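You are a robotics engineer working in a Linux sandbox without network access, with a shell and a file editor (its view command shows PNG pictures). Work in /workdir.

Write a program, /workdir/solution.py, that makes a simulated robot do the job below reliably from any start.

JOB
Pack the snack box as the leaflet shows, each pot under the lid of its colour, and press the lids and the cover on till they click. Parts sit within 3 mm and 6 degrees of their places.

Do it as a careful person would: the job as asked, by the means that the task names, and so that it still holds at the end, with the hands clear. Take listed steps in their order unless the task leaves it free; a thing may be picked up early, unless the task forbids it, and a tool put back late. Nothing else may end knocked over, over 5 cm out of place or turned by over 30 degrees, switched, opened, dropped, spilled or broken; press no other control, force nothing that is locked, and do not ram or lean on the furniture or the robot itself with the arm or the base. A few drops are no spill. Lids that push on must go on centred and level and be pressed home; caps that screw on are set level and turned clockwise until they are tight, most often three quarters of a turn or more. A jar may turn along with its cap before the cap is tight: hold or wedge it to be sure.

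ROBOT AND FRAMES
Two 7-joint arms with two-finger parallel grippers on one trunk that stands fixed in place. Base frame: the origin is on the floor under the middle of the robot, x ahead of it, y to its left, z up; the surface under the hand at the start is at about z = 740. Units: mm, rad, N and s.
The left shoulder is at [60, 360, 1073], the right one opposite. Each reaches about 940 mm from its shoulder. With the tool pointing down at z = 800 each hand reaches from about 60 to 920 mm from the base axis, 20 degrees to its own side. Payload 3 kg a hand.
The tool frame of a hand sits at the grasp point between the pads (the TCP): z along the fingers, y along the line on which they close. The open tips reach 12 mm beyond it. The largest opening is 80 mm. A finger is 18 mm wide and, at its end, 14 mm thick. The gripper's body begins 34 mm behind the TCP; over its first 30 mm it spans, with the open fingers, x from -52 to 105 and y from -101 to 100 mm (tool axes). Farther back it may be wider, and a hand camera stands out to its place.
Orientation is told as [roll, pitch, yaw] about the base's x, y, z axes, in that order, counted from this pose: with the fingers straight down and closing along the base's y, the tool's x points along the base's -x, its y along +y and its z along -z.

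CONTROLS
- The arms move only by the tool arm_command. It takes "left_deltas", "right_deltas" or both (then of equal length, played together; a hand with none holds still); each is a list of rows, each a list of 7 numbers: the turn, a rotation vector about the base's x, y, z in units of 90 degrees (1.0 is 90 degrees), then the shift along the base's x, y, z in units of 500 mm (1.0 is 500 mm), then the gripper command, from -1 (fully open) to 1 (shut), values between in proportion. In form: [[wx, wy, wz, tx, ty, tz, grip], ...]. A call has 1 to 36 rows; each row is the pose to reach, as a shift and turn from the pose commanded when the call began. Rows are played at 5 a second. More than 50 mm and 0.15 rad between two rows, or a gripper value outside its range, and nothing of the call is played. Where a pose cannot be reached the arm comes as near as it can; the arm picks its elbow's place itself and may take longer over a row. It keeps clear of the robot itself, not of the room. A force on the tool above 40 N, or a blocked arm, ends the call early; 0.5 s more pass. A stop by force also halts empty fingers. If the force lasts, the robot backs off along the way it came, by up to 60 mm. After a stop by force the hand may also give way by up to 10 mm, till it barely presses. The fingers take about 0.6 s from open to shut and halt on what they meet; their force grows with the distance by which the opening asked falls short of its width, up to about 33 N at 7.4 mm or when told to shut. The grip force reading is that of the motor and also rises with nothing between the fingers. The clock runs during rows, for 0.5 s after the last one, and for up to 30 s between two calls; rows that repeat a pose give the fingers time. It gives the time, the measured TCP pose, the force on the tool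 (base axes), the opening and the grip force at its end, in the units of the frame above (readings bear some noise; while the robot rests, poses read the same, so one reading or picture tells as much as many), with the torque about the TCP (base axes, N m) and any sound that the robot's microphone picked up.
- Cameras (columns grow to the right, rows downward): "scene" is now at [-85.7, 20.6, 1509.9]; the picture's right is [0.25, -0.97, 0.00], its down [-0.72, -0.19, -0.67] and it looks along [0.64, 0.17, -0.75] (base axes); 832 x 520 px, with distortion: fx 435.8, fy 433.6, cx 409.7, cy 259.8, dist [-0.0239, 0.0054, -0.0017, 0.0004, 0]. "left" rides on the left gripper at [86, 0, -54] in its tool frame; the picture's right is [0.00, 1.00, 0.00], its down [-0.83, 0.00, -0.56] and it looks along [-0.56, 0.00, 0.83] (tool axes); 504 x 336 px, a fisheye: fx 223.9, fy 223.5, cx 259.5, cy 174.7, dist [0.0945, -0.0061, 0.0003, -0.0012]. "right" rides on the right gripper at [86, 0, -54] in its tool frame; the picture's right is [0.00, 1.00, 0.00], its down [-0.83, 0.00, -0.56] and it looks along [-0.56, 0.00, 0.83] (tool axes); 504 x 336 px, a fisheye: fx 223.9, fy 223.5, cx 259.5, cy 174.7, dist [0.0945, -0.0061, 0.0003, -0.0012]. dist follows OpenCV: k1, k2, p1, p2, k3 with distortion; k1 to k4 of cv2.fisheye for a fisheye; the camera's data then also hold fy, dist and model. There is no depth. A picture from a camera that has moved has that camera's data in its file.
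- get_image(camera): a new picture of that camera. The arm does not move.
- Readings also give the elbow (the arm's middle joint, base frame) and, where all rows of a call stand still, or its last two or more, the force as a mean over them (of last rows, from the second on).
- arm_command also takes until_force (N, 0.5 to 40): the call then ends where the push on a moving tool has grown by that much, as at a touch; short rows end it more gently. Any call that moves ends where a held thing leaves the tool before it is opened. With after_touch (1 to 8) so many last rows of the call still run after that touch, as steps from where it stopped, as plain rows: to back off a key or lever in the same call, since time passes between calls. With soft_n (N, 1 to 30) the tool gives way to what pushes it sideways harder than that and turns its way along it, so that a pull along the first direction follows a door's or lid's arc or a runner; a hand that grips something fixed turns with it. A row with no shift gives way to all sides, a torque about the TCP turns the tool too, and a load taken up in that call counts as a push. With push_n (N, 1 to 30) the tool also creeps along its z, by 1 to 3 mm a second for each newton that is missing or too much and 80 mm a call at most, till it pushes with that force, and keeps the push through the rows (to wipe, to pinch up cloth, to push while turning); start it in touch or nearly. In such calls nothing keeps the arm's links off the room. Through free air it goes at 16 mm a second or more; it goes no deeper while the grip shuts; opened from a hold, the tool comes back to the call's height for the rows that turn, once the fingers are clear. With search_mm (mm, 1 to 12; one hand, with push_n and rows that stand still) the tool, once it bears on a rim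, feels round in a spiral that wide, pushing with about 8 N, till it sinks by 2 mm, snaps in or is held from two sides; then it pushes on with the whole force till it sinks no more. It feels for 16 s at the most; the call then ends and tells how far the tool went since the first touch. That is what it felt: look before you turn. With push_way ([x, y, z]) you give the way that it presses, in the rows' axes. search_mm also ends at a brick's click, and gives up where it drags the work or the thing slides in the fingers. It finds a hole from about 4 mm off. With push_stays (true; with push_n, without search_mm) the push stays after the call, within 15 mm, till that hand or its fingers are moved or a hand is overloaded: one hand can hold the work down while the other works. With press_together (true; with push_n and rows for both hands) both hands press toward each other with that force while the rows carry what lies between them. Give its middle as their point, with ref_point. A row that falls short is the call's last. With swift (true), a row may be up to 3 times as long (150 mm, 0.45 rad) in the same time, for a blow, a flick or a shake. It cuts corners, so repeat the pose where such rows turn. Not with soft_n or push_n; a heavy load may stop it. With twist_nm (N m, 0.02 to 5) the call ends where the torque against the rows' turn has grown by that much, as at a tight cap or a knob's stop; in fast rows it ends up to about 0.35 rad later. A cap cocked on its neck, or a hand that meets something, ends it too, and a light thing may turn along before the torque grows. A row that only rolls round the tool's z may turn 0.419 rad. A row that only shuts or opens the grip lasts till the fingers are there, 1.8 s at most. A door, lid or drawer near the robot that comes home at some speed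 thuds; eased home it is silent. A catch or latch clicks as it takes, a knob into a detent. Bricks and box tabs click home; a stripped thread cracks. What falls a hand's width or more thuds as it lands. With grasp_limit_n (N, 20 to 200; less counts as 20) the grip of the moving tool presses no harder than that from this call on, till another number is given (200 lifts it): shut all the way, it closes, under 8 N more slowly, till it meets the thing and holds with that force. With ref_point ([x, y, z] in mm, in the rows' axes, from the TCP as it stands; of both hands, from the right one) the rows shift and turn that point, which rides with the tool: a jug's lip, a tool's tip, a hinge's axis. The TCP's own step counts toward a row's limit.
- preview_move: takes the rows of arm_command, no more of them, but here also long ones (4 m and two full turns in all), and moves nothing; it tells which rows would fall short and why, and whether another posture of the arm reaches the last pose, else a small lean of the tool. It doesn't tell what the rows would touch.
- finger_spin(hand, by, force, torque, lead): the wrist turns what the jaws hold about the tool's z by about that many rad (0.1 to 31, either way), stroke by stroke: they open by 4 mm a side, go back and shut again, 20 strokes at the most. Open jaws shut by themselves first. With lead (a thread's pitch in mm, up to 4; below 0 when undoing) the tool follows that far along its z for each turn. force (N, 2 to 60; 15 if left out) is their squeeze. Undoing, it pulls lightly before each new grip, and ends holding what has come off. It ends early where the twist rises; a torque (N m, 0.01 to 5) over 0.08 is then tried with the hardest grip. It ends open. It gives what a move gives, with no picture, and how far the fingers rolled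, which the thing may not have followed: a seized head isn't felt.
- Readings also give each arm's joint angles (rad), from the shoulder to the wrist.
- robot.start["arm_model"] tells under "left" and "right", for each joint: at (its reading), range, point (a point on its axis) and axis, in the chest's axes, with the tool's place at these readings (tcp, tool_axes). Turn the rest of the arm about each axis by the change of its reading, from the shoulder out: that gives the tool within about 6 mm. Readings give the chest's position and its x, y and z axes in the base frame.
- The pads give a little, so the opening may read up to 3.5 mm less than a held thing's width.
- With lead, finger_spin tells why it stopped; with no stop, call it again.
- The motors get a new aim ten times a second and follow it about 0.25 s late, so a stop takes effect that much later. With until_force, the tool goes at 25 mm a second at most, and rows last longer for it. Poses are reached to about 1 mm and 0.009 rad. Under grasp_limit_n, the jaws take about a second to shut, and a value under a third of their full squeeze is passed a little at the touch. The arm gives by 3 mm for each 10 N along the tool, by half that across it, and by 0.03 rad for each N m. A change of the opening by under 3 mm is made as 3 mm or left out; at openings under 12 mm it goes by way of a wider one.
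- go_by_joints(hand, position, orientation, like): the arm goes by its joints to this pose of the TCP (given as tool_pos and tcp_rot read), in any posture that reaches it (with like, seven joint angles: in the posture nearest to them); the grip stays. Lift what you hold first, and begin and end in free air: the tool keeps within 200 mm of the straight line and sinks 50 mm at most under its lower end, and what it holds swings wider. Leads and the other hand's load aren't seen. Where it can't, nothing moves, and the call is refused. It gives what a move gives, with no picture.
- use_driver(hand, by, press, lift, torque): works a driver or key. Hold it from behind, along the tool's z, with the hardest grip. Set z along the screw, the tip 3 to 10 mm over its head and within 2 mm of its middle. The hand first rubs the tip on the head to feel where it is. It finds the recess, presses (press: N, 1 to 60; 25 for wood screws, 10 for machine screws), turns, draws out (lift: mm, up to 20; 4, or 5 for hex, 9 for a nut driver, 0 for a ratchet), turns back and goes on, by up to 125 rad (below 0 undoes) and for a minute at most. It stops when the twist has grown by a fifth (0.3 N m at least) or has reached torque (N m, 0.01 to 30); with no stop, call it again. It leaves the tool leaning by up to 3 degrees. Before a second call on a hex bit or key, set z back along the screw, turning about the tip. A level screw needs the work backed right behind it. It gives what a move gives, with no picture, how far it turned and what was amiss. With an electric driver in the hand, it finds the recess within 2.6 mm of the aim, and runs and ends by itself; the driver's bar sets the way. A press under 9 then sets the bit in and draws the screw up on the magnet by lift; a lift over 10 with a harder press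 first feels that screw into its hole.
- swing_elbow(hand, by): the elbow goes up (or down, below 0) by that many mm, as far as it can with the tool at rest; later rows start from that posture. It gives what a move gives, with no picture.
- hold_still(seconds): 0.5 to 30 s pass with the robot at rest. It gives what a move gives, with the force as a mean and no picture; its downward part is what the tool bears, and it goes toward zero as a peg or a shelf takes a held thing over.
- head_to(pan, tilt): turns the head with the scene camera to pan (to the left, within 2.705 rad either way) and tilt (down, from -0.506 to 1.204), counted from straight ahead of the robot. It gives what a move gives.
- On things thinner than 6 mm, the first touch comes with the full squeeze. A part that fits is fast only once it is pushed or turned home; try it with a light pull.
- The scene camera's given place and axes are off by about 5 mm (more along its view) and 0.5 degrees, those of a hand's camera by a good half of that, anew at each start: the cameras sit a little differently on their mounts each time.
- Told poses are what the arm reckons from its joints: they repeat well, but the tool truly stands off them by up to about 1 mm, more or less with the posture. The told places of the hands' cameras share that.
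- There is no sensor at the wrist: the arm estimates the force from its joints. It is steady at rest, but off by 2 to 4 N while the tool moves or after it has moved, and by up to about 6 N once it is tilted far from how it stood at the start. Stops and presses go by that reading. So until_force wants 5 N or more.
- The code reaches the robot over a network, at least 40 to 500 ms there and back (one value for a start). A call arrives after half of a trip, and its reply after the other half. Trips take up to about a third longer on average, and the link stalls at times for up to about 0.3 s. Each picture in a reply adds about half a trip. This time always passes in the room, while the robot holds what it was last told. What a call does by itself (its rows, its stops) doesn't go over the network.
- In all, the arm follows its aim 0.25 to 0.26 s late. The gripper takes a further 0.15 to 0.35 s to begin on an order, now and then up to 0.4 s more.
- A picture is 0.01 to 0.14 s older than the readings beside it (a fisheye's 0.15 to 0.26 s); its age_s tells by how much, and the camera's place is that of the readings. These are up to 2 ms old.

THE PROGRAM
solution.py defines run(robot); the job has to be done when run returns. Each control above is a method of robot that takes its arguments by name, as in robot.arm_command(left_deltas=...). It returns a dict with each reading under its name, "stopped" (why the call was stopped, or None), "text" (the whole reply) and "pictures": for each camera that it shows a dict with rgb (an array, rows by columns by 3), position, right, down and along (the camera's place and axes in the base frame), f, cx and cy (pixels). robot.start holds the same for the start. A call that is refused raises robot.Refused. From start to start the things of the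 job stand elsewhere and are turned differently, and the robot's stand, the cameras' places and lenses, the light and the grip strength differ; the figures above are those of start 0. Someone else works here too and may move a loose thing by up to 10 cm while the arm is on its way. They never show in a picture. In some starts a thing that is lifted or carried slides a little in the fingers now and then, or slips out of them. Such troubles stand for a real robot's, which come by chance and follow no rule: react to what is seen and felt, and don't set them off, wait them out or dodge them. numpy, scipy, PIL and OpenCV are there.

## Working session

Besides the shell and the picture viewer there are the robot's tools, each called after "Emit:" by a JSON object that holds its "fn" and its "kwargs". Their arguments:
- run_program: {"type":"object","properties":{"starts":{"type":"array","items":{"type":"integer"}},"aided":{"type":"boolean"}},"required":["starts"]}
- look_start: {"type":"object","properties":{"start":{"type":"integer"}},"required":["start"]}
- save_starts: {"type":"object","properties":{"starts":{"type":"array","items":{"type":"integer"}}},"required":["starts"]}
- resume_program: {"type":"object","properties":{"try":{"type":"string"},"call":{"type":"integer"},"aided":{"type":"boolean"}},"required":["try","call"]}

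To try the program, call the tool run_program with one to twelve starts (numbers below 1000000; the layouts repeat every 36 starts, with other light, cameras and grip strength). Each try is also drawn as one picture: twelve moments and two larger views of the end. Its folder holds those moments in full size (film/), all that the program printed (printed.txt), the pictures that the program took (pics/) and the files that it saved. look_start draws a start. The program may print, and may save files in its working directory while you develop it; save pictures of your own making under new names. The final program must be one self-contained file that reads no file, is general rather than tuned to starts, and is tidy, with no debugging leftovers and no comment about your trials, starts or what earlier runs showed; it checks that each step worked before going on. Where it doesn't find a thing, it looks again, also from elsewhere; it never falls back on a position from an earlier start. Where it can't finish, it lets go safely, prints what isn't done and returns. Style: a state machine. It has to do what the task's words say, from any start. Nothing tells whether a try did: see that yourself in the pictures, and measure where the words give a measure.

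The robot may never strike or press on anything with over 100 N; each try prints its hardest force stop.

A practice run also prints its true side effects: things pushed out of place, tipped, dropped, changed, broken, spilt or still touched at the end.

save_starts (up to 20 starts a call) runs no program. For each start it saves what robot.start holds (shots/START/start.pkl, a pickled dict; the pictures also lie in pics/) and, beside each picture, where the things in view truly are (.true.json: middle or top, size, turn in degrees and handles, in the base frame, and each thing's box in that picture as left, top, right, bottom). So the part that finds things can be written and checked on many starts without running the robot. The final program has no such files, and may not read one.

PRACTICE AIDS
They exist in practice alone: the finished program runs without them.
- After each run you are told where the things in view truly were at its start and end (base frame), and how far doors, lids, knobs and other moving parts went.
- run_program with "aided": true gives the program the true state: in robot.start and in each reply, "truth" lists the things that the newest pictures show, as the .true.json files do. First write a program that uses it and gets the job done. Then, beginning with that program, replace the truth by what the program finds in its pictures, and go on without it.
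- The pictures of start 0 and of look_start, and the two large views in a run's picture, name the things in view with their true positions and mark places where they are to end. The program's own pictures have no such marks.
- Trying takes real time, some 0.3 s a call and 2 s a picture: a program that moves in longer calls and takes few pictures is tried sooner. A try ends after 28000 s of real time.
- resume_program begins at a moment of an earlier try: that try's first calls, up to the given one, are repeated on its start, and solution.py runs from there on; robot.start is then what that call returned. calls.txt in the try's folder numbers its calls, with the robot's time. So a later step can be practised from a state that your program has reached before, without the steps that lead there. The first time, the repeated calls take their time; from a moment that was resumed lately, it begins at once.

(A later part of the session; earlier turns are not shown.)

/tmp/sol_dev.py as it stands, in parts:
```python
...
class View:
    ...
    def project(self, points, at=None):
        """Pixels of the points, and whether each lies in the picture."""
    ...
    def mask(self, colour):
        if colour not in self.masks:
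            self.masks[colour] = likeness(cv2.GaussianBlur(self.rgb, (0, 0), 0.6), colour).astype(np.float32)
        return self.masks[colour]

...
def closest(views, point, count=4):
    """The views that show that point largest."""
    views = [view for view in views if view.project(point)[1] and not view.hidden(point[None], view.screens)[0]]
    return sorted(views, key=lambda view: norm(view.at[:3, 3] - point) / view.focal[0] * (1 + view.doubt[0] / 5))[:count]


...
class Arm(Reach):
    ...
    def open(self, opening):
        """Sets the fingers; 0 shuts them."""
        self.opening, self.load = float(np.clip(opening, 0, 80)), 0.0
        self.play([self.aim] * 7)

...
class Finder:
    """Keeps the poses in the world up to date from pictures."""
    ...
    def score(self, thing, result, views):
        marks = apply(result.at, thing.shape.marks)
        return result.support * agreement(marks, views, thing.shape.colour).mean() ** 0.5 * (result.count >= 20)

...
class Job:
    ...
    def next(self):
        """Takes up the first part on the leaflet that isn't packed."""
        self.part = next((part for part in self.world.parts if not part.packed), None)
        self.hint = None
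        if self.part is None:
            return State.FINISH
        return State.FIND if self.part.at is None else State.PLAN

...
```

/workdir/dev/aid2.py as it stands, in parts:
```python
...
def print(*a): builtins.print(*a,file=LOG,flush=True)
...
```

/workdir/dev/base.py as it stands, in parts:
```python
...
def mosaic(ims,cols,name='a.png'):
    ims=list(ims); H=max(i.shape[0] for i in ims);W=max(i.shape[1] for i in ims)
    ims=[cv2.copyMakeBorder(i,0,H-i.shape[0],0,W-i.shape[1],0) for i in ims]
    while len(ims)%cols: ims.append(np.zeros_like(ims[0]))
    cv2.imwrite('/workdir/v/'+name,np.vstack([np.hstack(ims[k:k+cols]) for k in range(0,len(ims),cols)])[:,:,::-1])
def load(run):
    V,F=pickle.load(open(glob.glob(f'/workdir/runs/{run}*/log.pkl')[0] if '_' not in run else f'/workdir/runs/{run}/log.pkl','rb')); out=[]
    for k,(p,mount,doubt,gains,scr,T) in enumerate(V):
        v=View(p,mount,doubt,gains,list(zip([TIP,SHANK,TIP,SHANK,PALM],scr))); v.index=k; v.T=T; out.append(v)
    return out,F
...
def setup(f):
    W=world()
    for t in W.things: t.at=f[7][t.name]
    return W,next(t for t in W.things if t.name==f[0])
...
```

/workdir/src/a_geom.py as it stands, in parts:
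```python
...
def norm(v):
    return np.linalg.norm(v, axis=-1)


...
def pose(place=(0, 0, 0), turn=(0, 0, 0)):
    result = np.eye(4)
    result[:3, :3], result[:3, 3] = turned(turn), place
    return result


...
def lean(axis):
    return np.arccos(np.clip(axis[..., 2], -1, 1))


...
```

```bash
cd /workdir && grep -n -B6 -A6 "#135 " runs/023_start24/log.txt | cut -c1-200; cat dev/base.py; cat src/d_fit.py | sed -n 1,60p
```

```text
154-    #131 l 10 d [3.2 3.9 -6.7] -> [659.4 41.3 816.4] F [1.6 -1.8 1.0] w 0.0 J [0.6 0.7 -0.1]  
155-   fit yellow divider v[52] s0.93 n100 moved [-1.0 -0.8 -0.1] err [-0.8 -1.4 0.1] yaw 0.4 tilt 90/90 
156-DRAG yellow divider left #132 t305
157-    #133 l 4 d [-1.1 -0.8 -45.2] -> [658.0 40.2 771.1] F [1.0 -1.4 2.1] w 0.0 J [0.6 0.8 -0.1]  
158-    #134 l 17 d [0.0 0.1 -29.0] -> [659.1 40.1 755.9] F [1.6 0.1 0.7] w 0.0 J [0.5 0.9 -0.1] STOP row 12 the force on the tool changed b 
159-  LOW -0.2
160:    #135 l 21 d [-28.1 -137.2 -1.5] -> [633.5 -78.5 756.2] F [1.3 -0.9 3.8] w 9.9 J [0.7 1.0 -0.0] STOP row 18 the force on the tool passed it {'stops so far': '1, the hardest at 40 N'}
161-    #136 l 8 d [0.0 0.0 50.0] -> [634.1 -77.8 806.5] F [0.6 -1.3 0.0] w 0.0 J [0.7 0.9 -0.0]  {'stops so far': '1, the hardest at 40 N'}
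162-FIND yellow divider left #136 t319
163-    #137 l 10 d [22.6 41.9 104.1] -> [656.5 -36.3 909.9] F [0.5 -1.8 0.5] w 0.0 J [0.7 0.7 -0.2]  {'stops so far': '1, the hardest at 40 N'}
164-    #139 l 15 d [-77.1 -18.9 0.1] -> [579.6 -55.0 910.7] F [1.1 -2.0 1.0] w 0.0 J [1.0 0.6 -0.4]  {'stops so far': '1, the hardest at 40 N'}
165-    #141 l 15 d [-2.6 -79.3 -0.1] -> [577.0 -134.3 910.0] F [1.3 -0.8 0.0] w 0.0 J [1.2 0.8 -0.6]  {'stops so far': '1, the hardest at 40 N'}
166-   locate yellow divider True tumbled [0.22 0.21 0.86 0.39 0.86 0.85 0.87 0.40 0.87 0.86] err [0.0 -1.0 0.1] yaw -0.3 tilt 90/90 1s
import sys,pickle,glob,json,time,os
for _f in sorted(glob.glob('/workdir/src/*.py')): exec(compile(open(_f).read(),_f,'exec'))
NAMES={'teal snack box':'box','green toddler spoon':'spoon','orange toddler fork':'fork','snack box cover':'cover','small drainer':'drainer'}
def short(n): return NAMES.get(n,n.replace('snack ','').replace('pot lid','lid'))
def tpose(t):
    a=np.radians(t['yaw'])+(PI/2 if short(t['name']) in('spoon','fork','ice pack') else 0)
    return pose(t['centre'][:2]+[t['foot_top_z'][0]],a*Z)
def truth(i):
    T={}
    for c in ['scene','left','right']:
        for t in json.load(open(f'/workdir/shots/{i}/pics/000_{c}.true.json'))['things']: T[short(t['name'])]=tpose(t)
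    return T
def draw(v,items,others=(),s=2,cam=None,crop=None,peers=()):
    im=cv2.resize(np.clip(v.rgb*1.1,0,255).astype(np.uint8),None,fx=s,fy=s,interpolation=cv2.INTER_CUBIC); cam=v.at if cam is None else cam; U=[]
    for sh,at in items:
        P,N,sc=v.outline(sh,at,[o for o in others if o[1] is not at],list(peers),cam)
        if not len(P): continue
        off,ok=v.edges(P,N,sc,sh.colour,2,cam); uv=(v.project(P,cam)[0]+0.5)*s-0.5; U.append(uv)
        for u,o,k in zip(uv,off,ok): cv2.circle(im,(int(round(u[0])),int(round(u[1]))),1 if s>1.2 else 0,(0,0,255) if k and abs(o)<1.1 else (255,0,255),-1)
    if crop:
        U=np.vstack(U) if U else np.array([[250*s,170*s]]); c=((U.min(0)+U.max(0))/2).astype(int); im=cv2.copyMakeBorder(im,crop,crop,crop,crop,0)[c[1]+crop//2:c[1]+crop//2+crop,c[0]+crop//2:c[0]+crop//2+crop]
    return im
def mosaic(ims,cols,name='a.png'):
    ims=list(ims); H=max(i.shape[0] for i in ims);W=max(i.shape[1] for i in ims)
    ims=[cv2.copyMakeBorder(i,0,H-i.shape[0],0,W-i.shape[1],0) for i in ims]
    while len(ims)%cols: ims.append(np.zeros_like(ims[0]))
    cv2.imwrite('/workdir/v/'+name,np.vstack([np.hstack(ims[k:k+cols]) for k in range(0,len(ims),cols)])[:,:,::-1])
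def load(run):
    V,F=pickle.load(open(glob.glob(f'/workdir/runs/{run}*/log.pkl')[0] if '_' not in run else f'/workdir/runs/{run}/log.pkl','rb')); out=[]
    for k,(p,mount,doubt,gains,scr,T) in enumerate(V):
        v=View(p,mount,doubt,gains,list(zip([TIP,SHANK,TIP,SHANK,PALM],scr))); v.index=k; v.T=T; out.append(v)
    return out,F
_W=[]
def world():
    if not _W: _W.append(World([Reach('left'),Reach('right')]))
    return _W[0]
def setup(f):
    W=world()
    for t in W.things: t.at=f[7][t.name]
    return W,next(t for t in W.things if t.name==f[0])
def showfit(V,f,k=0,s=2,crop=None):
    W,t=setup(f); return draw(V[f[1][k]],[(t.shape,f[3])],W.solids(t),s,f[5][k],crop,[(so,p.at) for p in Finder(W).peers(t) for so in p.shape.solids])


# ---------------------------------------------------------------- finding things

FLAT = (20, 20, 0.3, 0.002, 0.002, 0.4)         # how far a pose may be off: on the table,
EDGE_ON = (0.7, 20, 0.3, 0.002, 0.002, 0.4)     # a divider seen along its length,
ANCHOR = (10, 10, 0.7, 0.003, 0.003, 0.1)       # the box before a camera that is taken as exact,
SEATED = (3, 3, 1, 0.02, 0.02, 0.05)            # on its seat,
SLOTTED = (0.2, 3, 1, 0.02, 0.005, 0.02)        # between the walls,
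PERCHED = (3, 3, 3, 0.1, 0.1, 0.05)             # caught above its seat,
HELD = (1.5, 0.5, 0.5, 0.001, 0.005, 0.005)     # in the fingers, along the tool's axes,
SAGGED = (1.5, 0.5, 4, 0.001, 0.005, 0.005)     # slid down in them,
TIPPED = (3, 0.5, 1, 0.001, 0.15, 0.005)        # turned in them,
SWUNG = (3, 0.5, 4, 0.001, 0.15, 0.005)         # both,
FREE = (15, 15, 15, 0.3, 0.3, 0.3)              # anywhere
WIDE, NARROW = (16, 10, 6, 3, 2), (7, 4, 2, 2)  # reach of the edge search, round by round


@dataclass
class Fit:
    at: np.ndarray
    support: float          # the share of the visible outline that the pictures bear out
    count: int              # on so many points
    cameras: list
    mount: np.ndarray

    @property
    def good(self):
        return self.support > 0.5 and self.count >= 15

    @property
    def absent(self):
        return self.support < 0.25 and self.count >= 15


def fit(shape, guess, views, others, peers, doubt=FLAT, reaches=WIDE, axes=np.eye(3), calibrate=False, even=False,
        vivid=False):
    """Moves the shape, within its doubt along the axes, till its outline lies on the edges in the views.
    Each camera may give within its own doubt, and gloss may make all its edges seem a little in or
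    out; with `calibrate` the cameras also share an unknown error of the mount. With `even` a short edge
    counts as much as a long one."""
    pivot = apply(guess, shape.middle)
    near = [[view.in_line(pairs, pivot, shape.radius + 15) for pairs in (others, peers)] for view in views]
    spread = np.concatenate([doubt, [3, 3, 7, 0.008, 0.008, 0.008] if calibrate else np.full(6, 1e-6)]
                            + [np.append(view.doubt, 0.4) for view in views])
    state = np.zeros(len(spread))

    def unpack():
        mount = pose(state[6:9], state[9:12])
        return (nudged(guess, axes @ state[:3], axes @ state[3:6], pivot), mount,
                [view.at @ mount @ pose(own[:3], own[3:6]) for view, own in zip(views, state[12:].reshape(-1, 7))])

    for reach in reaches:
        at, mount, cameras = unpack()
        rows, offsets, shares, count, total = [np.zeros((0, len(state)))], [[]], [[]], 0, 1e-9
        for index, (view, camera) in enumerate(zip(views, cameras)):
            points, normals, scale = view.outline(shape, at, *near[index], camera, 1.5 if even else 4)
            if len(points) < 5:
                continue
            offset, found = view.edges(points, normals, scale, shape.colour, reach, camera, vivid)
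```

```bash
cd /workdir && grep -n "locate fork" runs/02[0-3]*/log.txt | cut -c1-170; sed -n 60,149p src/d_fit.py
```

```text
runs/021_start0/log.txt:41:   locate fork True  [0.63 0.71 0.53 0.71 0.49] err [-0.2 2.0 0.0] yaw -0.5 tilt 0/0 2s
runs/021_start13/log.txt:41:   locate fork True  [0.63 0.79 0.79 0.58 0.41] err [-0.2 -1.0 -0.0] yaw -1.4 tilt 0/0 1s
runs/021_start21/log.txt:41:   locate fork True  [0.72 0.63 0.51 0.43 0.44] err [0.4 -1.0 -0.1] yaw 0.1 tilt 0/0 1s
runs/021_start3/log.txt:41:   locate fork True  [0.59 0.66 0.66 0.65 0.59] err [0.3 -1.0 -0.0] yaw 0.7 tilt 0/0 1s
runs/021_start5/log.txt:41:   locate fork True  [0.53 0.72 0.42 0.45 0.47] err [0.4 0.2 -0.0] yaw -0.1 tilt 0/0 2s
runs/021_start8/log.txt:41:   locate fork True  [0.77 0.54 0.76 0.40 0.39] err [1.5 -0.7 -0.0] yaw -0.5 tilt 0/0 1s
runs/022_start0/log.txt:41:   locate fork True  [0.63 0.71 0.54 0.54 0.71] err [0.1 1.2 0.0] yaw -0.5 tilt 0/0 1s
runs/022_start0/log.txt:421:   locate fork True tumbled [0.58 0.81 0.81 0.59 0.42 0.41 0.81 0.41 0.53 0.76] err [0.5 0.7 -0.0] yaw 179.4 tilt 0/180 1s
runs/022_start0/log.txt:425:   locate fork True tumbled [0.38 0.73 0.41 0.30 0.21 0.39 0.34 0.24 0.73 0.44] err [0.1 0.6 -0.0] yaw 179.6 tilt 0/180 1s
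runs/022_start12/log.txt:41:   locate fork True  [0.78 0.67 0.78 0.67 0.44] err [0.1 -0.6 0.0] yaw 0.6 tilt 0/0 1s
runs/022_start12/log.txt:382:   locate fork True tumbled [0.72 0.45 0.34 0.41 0.50 0.31 0.50 0.38 0.45 0.72] err [-0.7 -0.8 0.0] yaw 0.5 tilt 0/0 1s
runs/022_start12/log.txt:388:   locate fork True tumbled [0.72 0.39 0.26 0.34 0.43 0.22 0.34 0.40 0.41 0.72] err [-0.5 -0.7 -0.1] yaw 0.4 tilt 0/0 1s
runs/022_start3/log.txt:41:   locate fork True  [0.59 0.64 0.49 0.58 0.45] err [0.2 -1.2 -0.0] yaw 0.5 tilt 0/0 1s
runs/022_start3/log.txt:563:   locate fork True tumbled [0.77 0.46 0.44 0.48 0.44 0.48 0.35 0.77 0.41 0.29] err [0.2 -0.8 0.1] yaw -0.1 tilt 0/0 1s
runs/022_start3/log.txt:567:   locate fork True tumbled [0.69 0.43 0.44 0.30 0.40 0.43 0.38 0.30 0.70 0.32] err [0.3 -0.8 0.1] yaw -0.3 tilt 0/0 1s
runs/022_start3/log.txt:592:   locate fork True  [0.46 0.70 0.42 0.70 0.47] err [0.6 -1.4 0.0] yaw 0.2 tilt 0/0 0s
runs/022_start7/log.txt:41:   locate fork True  [0.66 0.50 0.44 0.67 0.42] err [0.3 -0.2 0.0] yaw 0.1 tilt 0/0 1s
runs/023_start0/log.txt:41:   locate fork True  [0.66 0.71 0.55 0.72 0.54] err [0.4 1.6 0.0] yaw -0.5 tilt 0/0 1s
runs/023_start0/log.txt:547:   locate fork True tumbled [0.69 0.39 0.47 0.30 0.39 0.46 0.37 0.43 0.69 0.42] err [0.3 0.3 -0.0] yaw -179.5 tilt 0/180 1s
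runs/023_start0/log.txt:551:   locate fork True tumbled [0.76 0.43 0.31 0.28 0.31 0.40 0.40 0.75 0.16 0.39] err [0.2 0.5 0.0] yaw -179.7 tilt 0/180 1s
runs/023_start12/log.txt:41:   locate fork True  [0.80 0.67 0.80 0.68 0.47] err [0.1 -0.6 -0.0] yaw 0.6 tilt 0/0 2s
runs/023_start12/log.txt:458:   locate fork True tumbled [0.70 0.44 0.49 0.27 0.37 0.46 0.31 0.45 0.70 0.44] err [0.1 -0.2 -0.0] yaw 0.1 tilt 0/0 1s
runs/023_start12/log.txt:462:   locate fork True tumbled [0.70 0.40 0.24 0.36 0.40 0.33 0.39 0.21 0.70 0.39] err [-0.1 -0.1 -0.1] yaw -0.1 tilt 0/0 1s
runs/023_start17/log.txt:41:   locate fork True  [0.78 0.66 0.78 0.77 0.78] err [-0.2 -2.4 -0.1] yaw -0.2 tilt 0/0 1s
runs/023_start24/log.txt:41:   locate fork False  [0.14 0.24 0.15 0.09 0.15]  1s
runs/023_start24/log.txt:54:   locate fork False  [0.25 0.16 0.13 0.27 0.22]  1s
runs/023_start24/log.txt:351:   locate fork False  []  0s
runs/023_start24/log.txt:352:   locate fork False tumbled []  0s
runs/023_start24/log.txt:362:   locate fork True  [0.70 0.46 0.60 0.45 0.38] err [0.3 -0.2 -0.0] yaw -0.3 tilt 0/0 1s
runs/023_start24/log.txt:373:   locate fork True  [0.73 0.57 0.41 0.45 0.48] err [-0.5 -0.6 -0.0] yaw 0.2 tilt 0/0 0s
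runs/023_start28/log.txt:41:   locate fork True  [0.78 0.46 0.43 0.52 0.62] err [0.4 -0.0 -0.2] yaw -0.5 tilt 0/0 2s
runs/023_start9/log.txt:41:   locate fork True  [0.55 0.69 0.35 0.54 0.39] err [0.7 -0.2 -0.0] yaw -0.1 tilt 0/0 3s
            offset, found = view.edges(points, normals, scale, shape.colour, reach, camera, vivid)
            share = 8 / (normals @ normals.T > 0.9).sum(1) if even else np.ones(len(points))
            count, total = count + len(points), total + share.sum()
            row = np.zeros((len(points), len(state)))
            row[:, :6] = np.hstack([normals @ axes, np.cross(points - apply(at, shape.middle), normals) @ axes])
            own = np.hstack([normals @ camera[:3, :3], np.cross(points - camera[:3, 3], normals) @ camera[:3, :3]])
            row[:, 6:12] = row[:, 12 + 7 * index:18 + 7 * index] = -own
            row[:, 18 + 7 * index] = scale
            rows.append((row / scale[:, None])[found])
            offsets.append(offset[found] - state[18 + 7 * index])
            shares.append(share[found])
        rows, offsets, shares = np.vstack(rows) * spread, np.concatenate(offsets), np.concatenate(shares)
        step = np.zeros(len(state))
        for tolerance in np.geomspace(reach, max(0.7, reach / 5), 5):
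            weight = shares / (1 + ((offsets - rows @ step) / tolerance) ** 2) ** 2 / (1.5 * tolerance) ** 2
            step = np.linalg.solve(rows.T @ (rows * weight[:, None]) + np.eye(len(state)),
                                   rows.T @ (weight * offsets) - state / spread)
        state += step * spread
    at, mount, cameras = unpack()
    return Fit(at, shares[np.abs(offsets - rows @ step) < 1.1].sum() / total, count, cameras, mount)


def agreement(points, views, colour):
    """The mean likeness to that colour over the views that have the points."""
    total, count = np.zeros(points.shape[:-1]), np.zeros(points.shape[:-1])
    for view in views:
        like, inside = view.shows(points, colour)
        total, count = total + like, count + inside
    return total / np.maximum(count + 0.3, 1)


def guesses(shape, starts, spots, views, count):
    """The likeliest of the `starts` poses shifted to the spots: those that lie on their colour."""
    found = []
    for height in {round(apply(start, shape.middle)[2], 1) for start in starts}:
        middles = spots + height * Z
        like = agreement(middles, views, shape.colour)
        shifts = level(middles)[np.argsort(-like)[:min(400, (like > 0.15).sum())]]
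        for start in starts:
            if len(shifts) and round(apply(start, shape.middle)[2], 1) == height:
                scores = agreement(apply(start, shape.marks) + shifts[:, None], views, shape.colour).mean(1)
                for _ in range(4):
                    best = scores.argmax()
                    found.append((scores[best], pose(shifts[best]) @ start))
                    scores[norm(shifts - shifts[best]) < 25] = 0
    kept = []
    for score, at in sorted(found, key=lambda entry: -entry[0]):
        if score > 0.2 and len(kept) < count and not any(alike(shape, at, other) for other in kept):
            kept.append(at)
    return kept


def alike(shape, one, other):
    """Whether two poses are so near each other that a fit from either ends the same."""
    distance = norm(apply(one, shape.marks) - apply(other, shape.marks))
    return distance.max() < 18


def find_leaflet(views):
    """The leaflet's foot is a straight line of its width with paper behind, and table before and beside it."""
    paper = apply(pose(turn=0.43 * Y), [(0, y, z) for y in np.linspace(-205, 205, 14) for z in (8, 40)])
    table = [(-10, y, 0) for y in np.linspace(-205, 205, 14)]
    table += [(x, y, 0) for x in (-5, 15) for y in (-260, -245, -230, 230, 245, 260)]
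    spots = grid((650, 1100), (-350, 550), 11, TABLE)
    spots = spots[agreement(spots + (10, 0, 15), views, "white") * agreement(spots - (15, 0, 0), views, "wood") > 0.05]
    best = 0.3, None
    for yaw in np.arange(-0.7, 0.71, 0.04) if len(spots) else ():
        turn = pose(turn=yaw * Z)
        scores = (agreement(apply(turn, paper) + spots[:, None], views, "white").mean(1)
                  * agreement(apply(turn, table) + spots[:, None], views, "wood").mean(1)) ** 0.5
        if scores.max() > best[0]:
            best = scores.max(), pose(spots[scores.argmax()]) @ turn
    return best[1]


def bay_contrast(at, views):
    """How much the brightness changes along the box where its two cross walls should be."""
    lines = apply(at, np.stack(np.meshgrid(np.arange(8, 55.0), np.arange(-45, 46.0, 5), 29), -1)[:, :, 0])
    total = 0
    for view in views:
        pixels, inside = view.project(lines)
        if inside.all():
            total += np.abs(np.diff(np.median(np.log(sample(view.rgb, pixels).sum(-1) + 10), axis=0))).sum()
    return total


def closest(views, point, count=4):
    """The views that show that point largest."""
    views = [view for view in views if view.project(point)[1] and not view.hidden(point[None], view.screens)[0]]
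    return sorted(views, key=lambda view: norm(view.at[:3, 3] - point) / view.focal[0] * (1 + view.doubt[0] / 5))[:count]
```

```bash
cd /workdir && cat src/c_view.py
```

```text
# ---------------------------------------------------------------- pictures

WOOD = np.array([0.16, -0.36])      # log of red and of blue over green, after white balance
HUES = {                            # middle and half width of the hue in degrees, least saturation
    "red": (25, 20, 0.24), "orange": (53, 13, 0.31), "yellow": (80, 12, 0.29),
    "green": (143, 32, 0.14), "teal": (198, 15, 0.13), "blue": (232, 18, 0.08),
    "purple": (298, 42, 0.06),
}


def ramp(value):
    return np.clip(value + 0.5, 0, 1)


def likeness(rgb, colour):
    """How well each pixel has that colour, from 0 to 1."""
    total = rgb.sum(-1) + 15
    a = (rgb[..., 0] - rgb[..., 1]) / total
    b = (rgb[..., 0] + rgb[..., 1] - 2 * rgb[..., 2]) / total / 3 ** 0.5
    saturation = np.hypot(a, b)
    if colour == "white":
        return ramp((0.065 - np.hypot(a - 0.015, b - 0.04)) / 0.03) * ramp((total - 170) / 60)
    if colour == "wood":
        return ramp((0.07 - np.hypot(a - 0.065, b - 0.17)) / 0.03)
    hue, width, least = HUES[colour]
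    off = np.abs(np.degrees(wrap(np.arctan2(b, a) - np.radians(hue))))
    return ramp((width - off) / 8) * ramp((saturation - least) / 0.06)


def sample(image, pixels):
    flat = pixels.reshape(-1, 2).astype(np.float32)
    padded = np.vstack([flat, np.zeros((-len(flat) % 1024 or 1024, 2), np.float32)])
    values = cv2.remap(image, padded.reshape(-1, 1024, 2), None, cv2.INTER_LINEAR)
    return values.reshape((-1,) + image.shape[2:])[:len(flat)].reshape(pixels.shape[:-1] + image.shape[2:])


def camera_pose(picture):
    left, _, right = np.linalg.svd(np.column_stack([picture[key] for key in ("right", "down", "along")]))
    return frame(picture["position"], *(left @ right).T[1:])


class View:
    """A picture with its camera. `doubt` is how far off the camera may be (mm, rad);
    `screens` are the posed solids of the robot that hide a part of it."""

    def __init__(self, picture, mount, doubt, gains=None, screens=()):
        self.rgb = picture["rgb"].astype(np.float32)
        self.at = camera_pose(picture) @ mount
        self.tool = None
        self.focal = np.array([picture["f"], picture["fy"]])
        self.centre = np.array([picture["cx"], picture["cy"]])
        self.lens = picture["dist"]
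        self.fisheye = picture["model"] == "fisheye"
        self.doubt = np.repeat(doubt, 3)
        self.screens = list(screens)
        self.masks, self.claimed = {}, None
        self.gains = self.balance() if gains is None else gains
        self.rgb *= self.gains

    def balance(self):
        """Gains that give the table top its standard tint."""
        pixels, inside = self.project(grid((380, 800), (-400, 500), 8, TABLE))
        logs = np.log(sample(cv2.blur(self.rgb, (3, 3)), pixels[inside]) + 3)
        tints = logs[:, [0, 2]] - logs[:, [1]]
        crowd = (norm(tints[::20, None] - tints[::4]) < 0.06).sum(1) * (norm(tints[::20] - WOOD) < 0.3)
        tint = tints[::20][(crowd * np.exp(-3 * tints[::20, 1])).argmax()]
        red, blue = np.exp(WOOD - np.median(tints[norm(tints - tint) < 0.09], axis=0))
        return np.array([red, 1, blue], np.float32)

    def project(self, points, at=None):
        """Pixels of the points, and whether each lies in the picture."""
        x, y, z = np.moveaxis(apply(inverse(self.at if at is None else at), points), -1, 0)
        k = self.lens
        radius = np.hypot(x, y) + 1e-9
        angle = np.arctan2(radius, z)
        if self.fisheye:
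            gain = angle * np.polyval([k[3], k[2], k[1], k[0], 1], np.minimum(angle, 1.3) ** 2) / radius
            u, v = gain * x, gain * y
        else:
            a, b = x / np.maximum(z, radius / 3), y / np.maximum(z, radius / 3)
            square = a * a + b * b
            gain = np.polyval([k[4], k[1], k[0], 1], square)
            u = a * gain + 2 * k[2] * a * b + k[3] * (square + 2 * a * a)
            v = b * gain + 2 * k[3] * a * b + k[2] * (square + 2 * b * b)
        pixels = np.stack([u, v], -1) * self.focal + self.centre
        height, width = self.rgb.shape[:2]
        inside = (pixels > 2).all(-1) & (pixels < [width - 3, height - 3]).all(-1) & (angle < 1.0)
        return pixels, inside

    def mask(self, colour):
        if colour not in self.masks:
            self.masks[colour] = likeness(cv2.GaussianBlur(self.rgb, (0, 0), 0.6), colour).astype(np.float32)
        return self.masks[colour]

    def without(self, things):
        """A copy of this view that tells nothing where those things are."""
        view = copy.copy(self)
        view.claimed = np.zeros(self.rgb.shape[:2], np.uint8)
        for thing in things:
            pixels, inside = self.project(apply(thing.at, thing.shape.skin))
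            if inside.any():
                cv2.fillConvexPoly(view.claimed, cv2.convexHull(pixels[inside].round().astype(np.int32)), 1)
        view.claimed = cv2.dilate(view.claimed, np.ones((7, 7), np.uint8))
        return view

    def shows(self, points, colour):
        """The likeness to that colour at each point, and whether the picture tells of that point."""
        pixels, inside = self.project(points)
        if self.claimed is not None:
            inside &= sample(self.claimed, pixels) == 0
        return sample(self.mask(colour), pixels) * inside, inside

    def hidden(self, points, others, depth=0.985):
        """Whether one of the (solid, pose) pairs is on the ray to each point, within that share of its length."""
        result = np.zeros(len(points), bool)
        for solid, at in others:
            back = inverse(at)
            result |= solid.entry(apply(back, self.at[:3, 3]), apply(back, points)) < depth
        return result

    def in_line(self, others, point, radius):
        """Those of the (solid, pose) pairs that lie near the ray to a point."""
        ray = unit(point - self.at[:3, 3])
        return [(solid, at) for solid, at in others
                if norm(np.cross(ray, apply(at, solid.middle) - point)) < solid.radius + radius]

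    def outline(self, shape, at, others, peers, camera, spacing=4):
        """The outline of a shape where neither the robot nor the others hide it and no peers, which have
        its own colour, are behind it: points, outward normals and mm per pixel."""
        eye = apply(inverse(at), camera[:3, 3])
        pixel = 1 / self.focal[0]
        step = np.clip(shape.radius / norm(eye - shape.middle) / 25, 1.5 * pixel, spacing * pixel)
        points, normals = [], []
        for solid in shape.solids:
            rim, out = solid.outline(eye, step)
            beyond = rim + out * norm(rim - eye)[:, None] * pixel * 1.5
            bare = np.ones(len(rim), bool)
            for other in shape.solids:
                if other is not solid:
                    bare &= np.isinf(other.entry(eye, beyond))
            points.append(rim[bare])
            normals.append(out[bare])
        points, normals = apply(at, np.vstack(points)), np.vstack(normals) @ at[:3, :3].T
        scale = norm(points - camera[:3, 3]) * pixel
        seen = self.project(points, camera)[1]
        for shift in (-2, 2):
            seen[seen] &= ~self.hidden((points + normals * scale[:, None] * shift)[seen], self.screens + others)
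        seen[seen] &= ~self.hidden((points + normals * scale[:, None] * 3)[seen], peers, np.inf)
        return points[seen], normals[seen], scale[seen]

    def edges(self, points, normals, scale, colour, reach, camera, vivid=False):
        """Looks along each normal, `reach` pixels either way, for the end of that colour; with `vivid`, its dim
        reflection on things beside it doesn't count. Gives how many pixels out it lies, and whether there is one."""
        steps = np.arange(-reach - 4, reach + 4.1, 0.5)
        pixels, inside = self.project(points[:, None] + (normals * scale[:, None])[:, None] * steps[:, None], camera)
        like = sample(self.mask(colour), pixels)
        if vivid:
            chroma = like * np.ptp(sample(self.rgb, pixels), axis=-1)
            like = np.clip(2.2 * chroma / (np.percentile(chroma, 85, axis=1, keepdims=True) + 3) - 0.7, 0, 1)
        inner = np.maximum(like[:, 1:-15], (like[:, 3:-13] + like[:, 5:-11]) / 2)
        outer = (like[:, 11:-5] + like[:, 14:-2]) / 2
        fall = (inner - outer) * inside[:, 14:-2] * inside[:, 2:-14]
        sharp = like[:, 6:-10] - like[:, 10:-6]
        best = (np.minimum(fall, 0.7) + 0.4 * sharp - 0.25 * np.abs(steps[8:-8]) / reach).argmax(1)
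        rows = np.arange(len(points))
        window = best[:, None] + np.arange(1, 16)
        colours = sample(self.rgb, pixels[rows[:, None], window])
        way = unit(colours[:, :5].mean(1) - colours[:, -5:].mean(1))
        slope = dot(colours[:, :-2] - colours[:, 2:], way[:, None]) * np.hanning(19)[3:-3] ** 0.5
        weight = np.maximum(slope - 0.5 * slope.max(1, keepdims=True), 0) + 1e-9
        offset = (weight * steps[window[:, 1:-1]]).sum(1) / weight.sum(1)
        return offset, fall[rows, best] > 0.4
```

```bash
cd /workdir && cat > dev/t20.py <<'EOF'
exec(open('/workdir/dev/base.py').read())
V,F=load('023_start24')
T={}
for v in V[:40]: T.update(v.T)
t=T['fork']; print(t)
p=np.array(t['centre'])
vs=closest(V[:40],p,6); print([v.index for v in vs])
ims=[]
for v in vs:
    u=v.project(p)[0].astype(int); im=np.clip(v.rgb,0,255).astype(np.uint8); m=(v.mask('orange')*255).astype(np.uint8)
    c=lambda a: cv2.resize(cv2.copyMakeBorder(a,70,70,70,70,0)[u[1]:u[1]+140,u[0]:u[0]+140],None,fx=1.5,fy=1.5)
    ims+= [np.vstack([c(im),c(np.dstack([m]*3))])]
mosaic(ims,6)
for f in F[:200]:
    if f[0]=='fork' : print(f[1],np.round(f[3][:3,3]),round(f[4],2))
EOF
python3 dev/t20.py | head -20; sed -n 28,56p runs/023_start24/log.txt | grep locate | cut -c1-150
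```

```text
{'name': 'orange toddler fork', 'centre': [725.0, 328.0, 746.0], 'size': [22.0, 114.0, 12.0], 'yaw': -1.0, 'tilt': 0, 'foot_top_z': [740.0, 752.0]}
[25, 20, 21, 24, 34, 26]
[13] [290. 754. 740.] 0.19
[13] [289. 758. 740.] 0.33
[13] [300. 759. 740.] 0.17
[13] [301. 754. 740.] 0.11
[13] [310. 759. 740.] 0.18
[13, 30, 27] [287. 763. 740.] 0.32
[13, 30, 27] [313. 763. 740.] 0.19
[13, 30] [302. 755. 740.] 0.16
[13, 30, 27] [292. 740. 740.] 0.4
[13, 30] [327. 738. 740.] 0.29
   locate red pot True  [0.84 0.84 0.84 0.84] err [-1.1 -0.0 -0.1] tilt 0/0 1s
   locate green pot True  [0.89 0.86 0.89 0.20] err [-1.4 0.1 -0.1] tilt 0/0 1s
   locate yellow pot True  [0.85 0.85 0.86 0.87] err [-1.2 -0.9 -0.3] tilt 0/0 1s
   locate purple pot True  [0.72 0.79 0.73 0.72] err [-1.0 -0.5 -0.0] tilt 0/0 1s
   locate cover True  [0.90 0.90 0.90 0.90 0.90] err [-0.3 -0.5 0.1] yaw -0.4 tilt 0/0 1s
   locate ice pack True  [0.93 0.91 0.93 0.93 0.91] err [0.2 -0.5 -0.1] yaw -0.2 tilt 0/0 1s
   locate red lid True  [0.95 0.95 0.95 0.95] err [0.5 -1.7 0.1] tilt 0/0 0s
   locate green lid True  [0.96 0.95 0.96 0.95] err [-0.0 0.1 -0.0] tilt 0/0 0s
   locate yellow lid True  [0.94 0.94 0.09 0.94] err [0.2 -1.0 -0.0] tilt 0/0 0s
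   locate purple lid True  [0.92 0.83 0.83 0.92] err [-0.6 -1.5 0.0] tilt 0/0 0s
   locate spoon True  [0.68 0.87 0.58 0.55 0.69] err [0.4 -0.7 -0.0] yaw -0.4 tilt 0/0 0s
   locate fork False  [0.14 0.24 0.15 0.09 0.15]  1s
   locate yellow divider True  [0.71 0.71 0.71 0.72 0.71] err [0.8 -0.1 -0.1] yaw -0.2 tilt 0/0 1s
   locate fork False  [0.25 0.16 0.13 0.27 0.22]  1s
```

View /workdir/v/a.png

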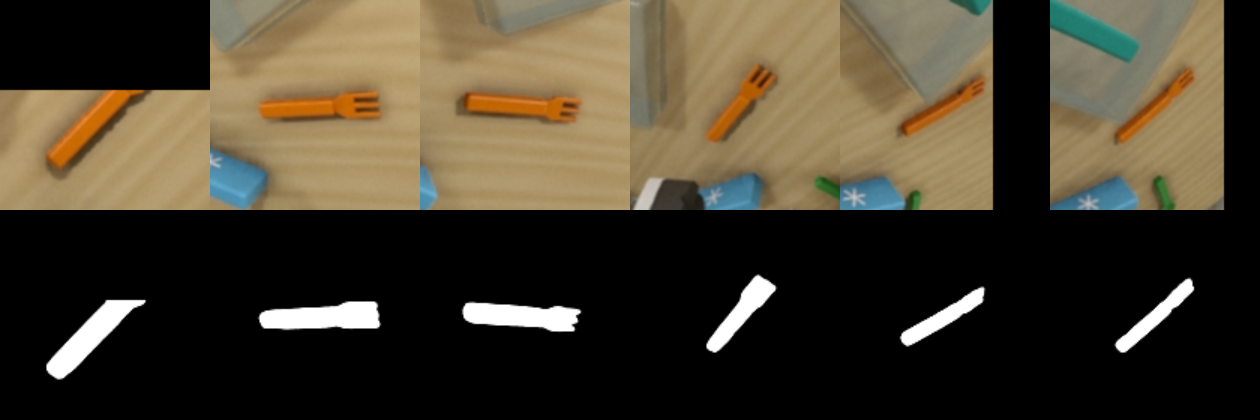

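```bash
cd /workdir && grep -n -A4 "^def bearing" src/a_geom.py; grep "locate spoon True tumbled" runs/02[0-3]*/log.txt | cut -c1-30,90-200; cat > dev/t21.py <<'EOF'
exec(open('/workdir/dev/base.py').read())
for run in sorted(glob.glob('/workdir/runs/02[23]*')):
    run=run.split('/')[-1]; V,F=load(run); seen=set()
    groups={}
    for f in F:
        if f[0]=='spoon' and f[6]:
            k=tuple(sorted(f[1]))
            if k not in groups or f[4]>groups[k][4]: groups[k]=f
    for k,f in groups.items():
        if f[4]<0.6 or k[0]<30: continue
        W,t=setup(f); fd=Finder(W); vs=[V[i] for i in f[1]]; out=[]
        doubt=FLAT if abs(f[3][2,2])>0.999 else FREE
        for at in (f[3], f[3]@pose(12*Z)@OVER):
            r=fd.fit(t,at,vs,doubt); out.append('%3.0f: %.2f/%.2f'%(np.degrees(lean(r.at[:3,2])),r.support,fd.score(t,r,vs)))
        T=next((V[i].T['spoon'] for i in sorted(k,reverse=True) if 'spoon' in V[i].T))
        print(run,k,out,'true',T['tilt'],'dist %.0f'%np.mean([norm(v.at[:3,3]-T['centre']) for v in vs]))
EOF
python3 dev/t21.py
```

```text
91:def bearing(angle):
92-    return np.array([np.cos(angle), np.sin(angle), 0.0])
93-
94-
95-def grid(xs, ys, step, z=0.0):
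runs/022_start0/log.txt:   loc0.13 0.16 0.08 0.47 0.74 0.29 0.74 0.38 0.28 0.38 0.45 0.74 0.42] err [0.5 -0.0 0.0] yaw 0.5 tilt 3/3 2s
runs/022_start0/log.txt:   loc0.08 0.10 0.08 0.83 0.51 0.39 0.83 0.44 0.35 0.44 0.28 0.82 0.82] err [0.7 0.1 -0.0] yaw 0.5 tilt 3/3 2s
runs/022_start12/log.txt:   lo 0.52 0.24 0.72] err [-0.3 -0.1 0.0] yaw -0.1 tilt 0/0 1s
runs/022_start12/log.txt:   lo 0.20 0.41 0.89] err [-0.5 0.1 -0.1] yaw -0.2 tilt 0/0 1s
runs/022_start3/log.txt:   loc0.30 0.40 0.92] err [0.7 -0.8 0.0] yaw 0.6 tilt 0/0 1s
runs/022_start3/log.txt:   loc0.29 0.52 0.33] err [0.5 -0.4 0.1] yaw 0.5 tilt 0/0 1s
runs/023_start0/log.txt:   loc0.22 0.29 0.23 0.59 0.77 0.45 0.76 0.28 0.46 0.39 0.57 0.58 0.25] err [1.4 0.0 -2.0] yaw -180.0 tilt 15/165 2s
runs/023_start0/log.txt:   loc0.16 0.28 0.12 0.48 0.64 0.38 0.31 0.64 0.39 0.37 0.22 0.47 0.14] err [1.3 0.2 -1.7] yaw 179.8 tilt 12/165 2s
runs/023_start0/log.txt:   loc0.29 0.37 0.24 0.79 0.52 0.35 0.53 0.27 0.78 0.43 0.79 0.37 0.51] err [1.2 0.8 -1.3] yaw 179.6 tilt 23/158 2s
runs/023_start0/log.txt:   loc0.28 0.14 0.21 0.67 0.48 0.50 0.49 0.66 0.35 0.33 0.16 0.66 0.66] err [1.3 0.6 -1.5] yaw 179.7 tilt 22/158 2s
runs/023_start12/log.txt:   lo 0.47 0.47 0.40] err [-0.3 -0.0 -0.0] yaw 179.3 tilt 0/180 1s
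runs/023_start12/log.txt:   lo 0.54 0.50 0.49] err [-0.9 0.1 -0.1] yaw 178.8 tilt 0/180 1s
runs/023_start24/log.txt:   lo 0.42 0.27 0.29 0.91 0.59 0.91 0.61 0.61 0.38 0.31 0.60 0.36 0.49] err [0.5 -0.3 0.3] yaw -0.2 tilt 1/0 1s
runs/023_start24/log.txt:   lo 0.25 0.24 0.17 0.91 0.55 0.90 0.54 0.45 0.53 0.48 0.53 0.27 0.35] err [0.8 0.0 0.3] yaw -0.2 tilt 1/0 1s
runs/023_start24/log.txt:   lo 0.25 0.27 0.27 0.75 0.52 0.37 0.75 0.52 0.74 0.52 0.71 0.34 0.50] err [-0.4 -0.2 -1.8] yaw 176.9 tilt 17/156 2
runs/023_start24/log.txt:   lo 0.08 0.21 0.16 0.62 0.44 0.39 0.32 0.47 0.43 0.63 0.46 0.30 0.63] err [-0.8 -0.5 -1.4] yaw 177.5 tilt 17/156 2
022_start0 (76, 77, 78) ['  0: 0.97/0.92', '180: 0.74/0.70'] true 0 dist 282
022_start0 (81, 82, 83) ['  3: 0.78/0.74', '174: 0.73/0.69'] true 3 dist 257
022_start0 (84, 85, 86) ['  3: 0.87/0.83', '173: 0.78/0.74'] true 3 dist 197
022_start12 (70, 71, 72) ['  0: 0.94/0.88', '180: 0.80/0.73'] true 0 dist 286
022_start12 (73, 74, 75) ['  0: 0.94/0.88', '180: 0.71/0.66'] true 0 dist 191
022_start3 (107, 108, 109) ['  0: 0.97/0.91', '180: 0.71/0.67'] true 0 dist 286
022_start3 (110, 111, 112) ['  0: 0.88/0.84', '180: 0.65/0.61'] true 0 dist 189
023_start0 (84, 85, 86) ['  0: 0.97/0.92', '180: 0.75/0.72'] true 0 dist 284
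023_start0 (89, 90, 91) ['  0: 0.98/0.94', '180: 0.73/0.70'] true 0 dist 278
023_start0 (94, 95, 96) [' 15: 0.83/0.77', '163: 0.93/0.87'] true 165 dist 262
023_start0 (97, 98, 99) [' 11: 0.70/0.64', '164: 0.88/0.80'] true 165 dist 195
023_start0 (231, 232, 233) [' 23: 0.82/0.79', '156: 0.86/0.82'] true 158 dist 302
023_start0 (234, 235, 236) [' 22: 0.74/0.67', '157: 0.82/0.74'] true 158 dist 196
023_start12 (80, 81, 82) ['  0: 0.81/0.74', '180: 0.97/0.89'] true 180 dist 281
023_start12 (83, 84, 85) ['  0: 0.75/0.69', '180: 0.97/0.91'] true 180 dist 191
023_start24 (72, 73, 74) ['  1: 0.95/0.90', '179: 0.68/0.64'] true 0 dist 257
023_start24 (75, 76, 77) ['  1: 0.95/0.91', '179: 0.66/0.63'] true 0 dist 187
023_start24 (80, 81, 82) [' 18: 0.79/0.75', '157: 0.87/0.82'] true 156 dist 261
023_start24 (83, 84, 85) [' 19: 0.64/0.61', '156: 0.83/0.79'] true 156 dist 185
023_start9 (72, 73, 74) ['  0: 0.98/0.93', '180: 0.74/0.70'] true 0 dist 269
```

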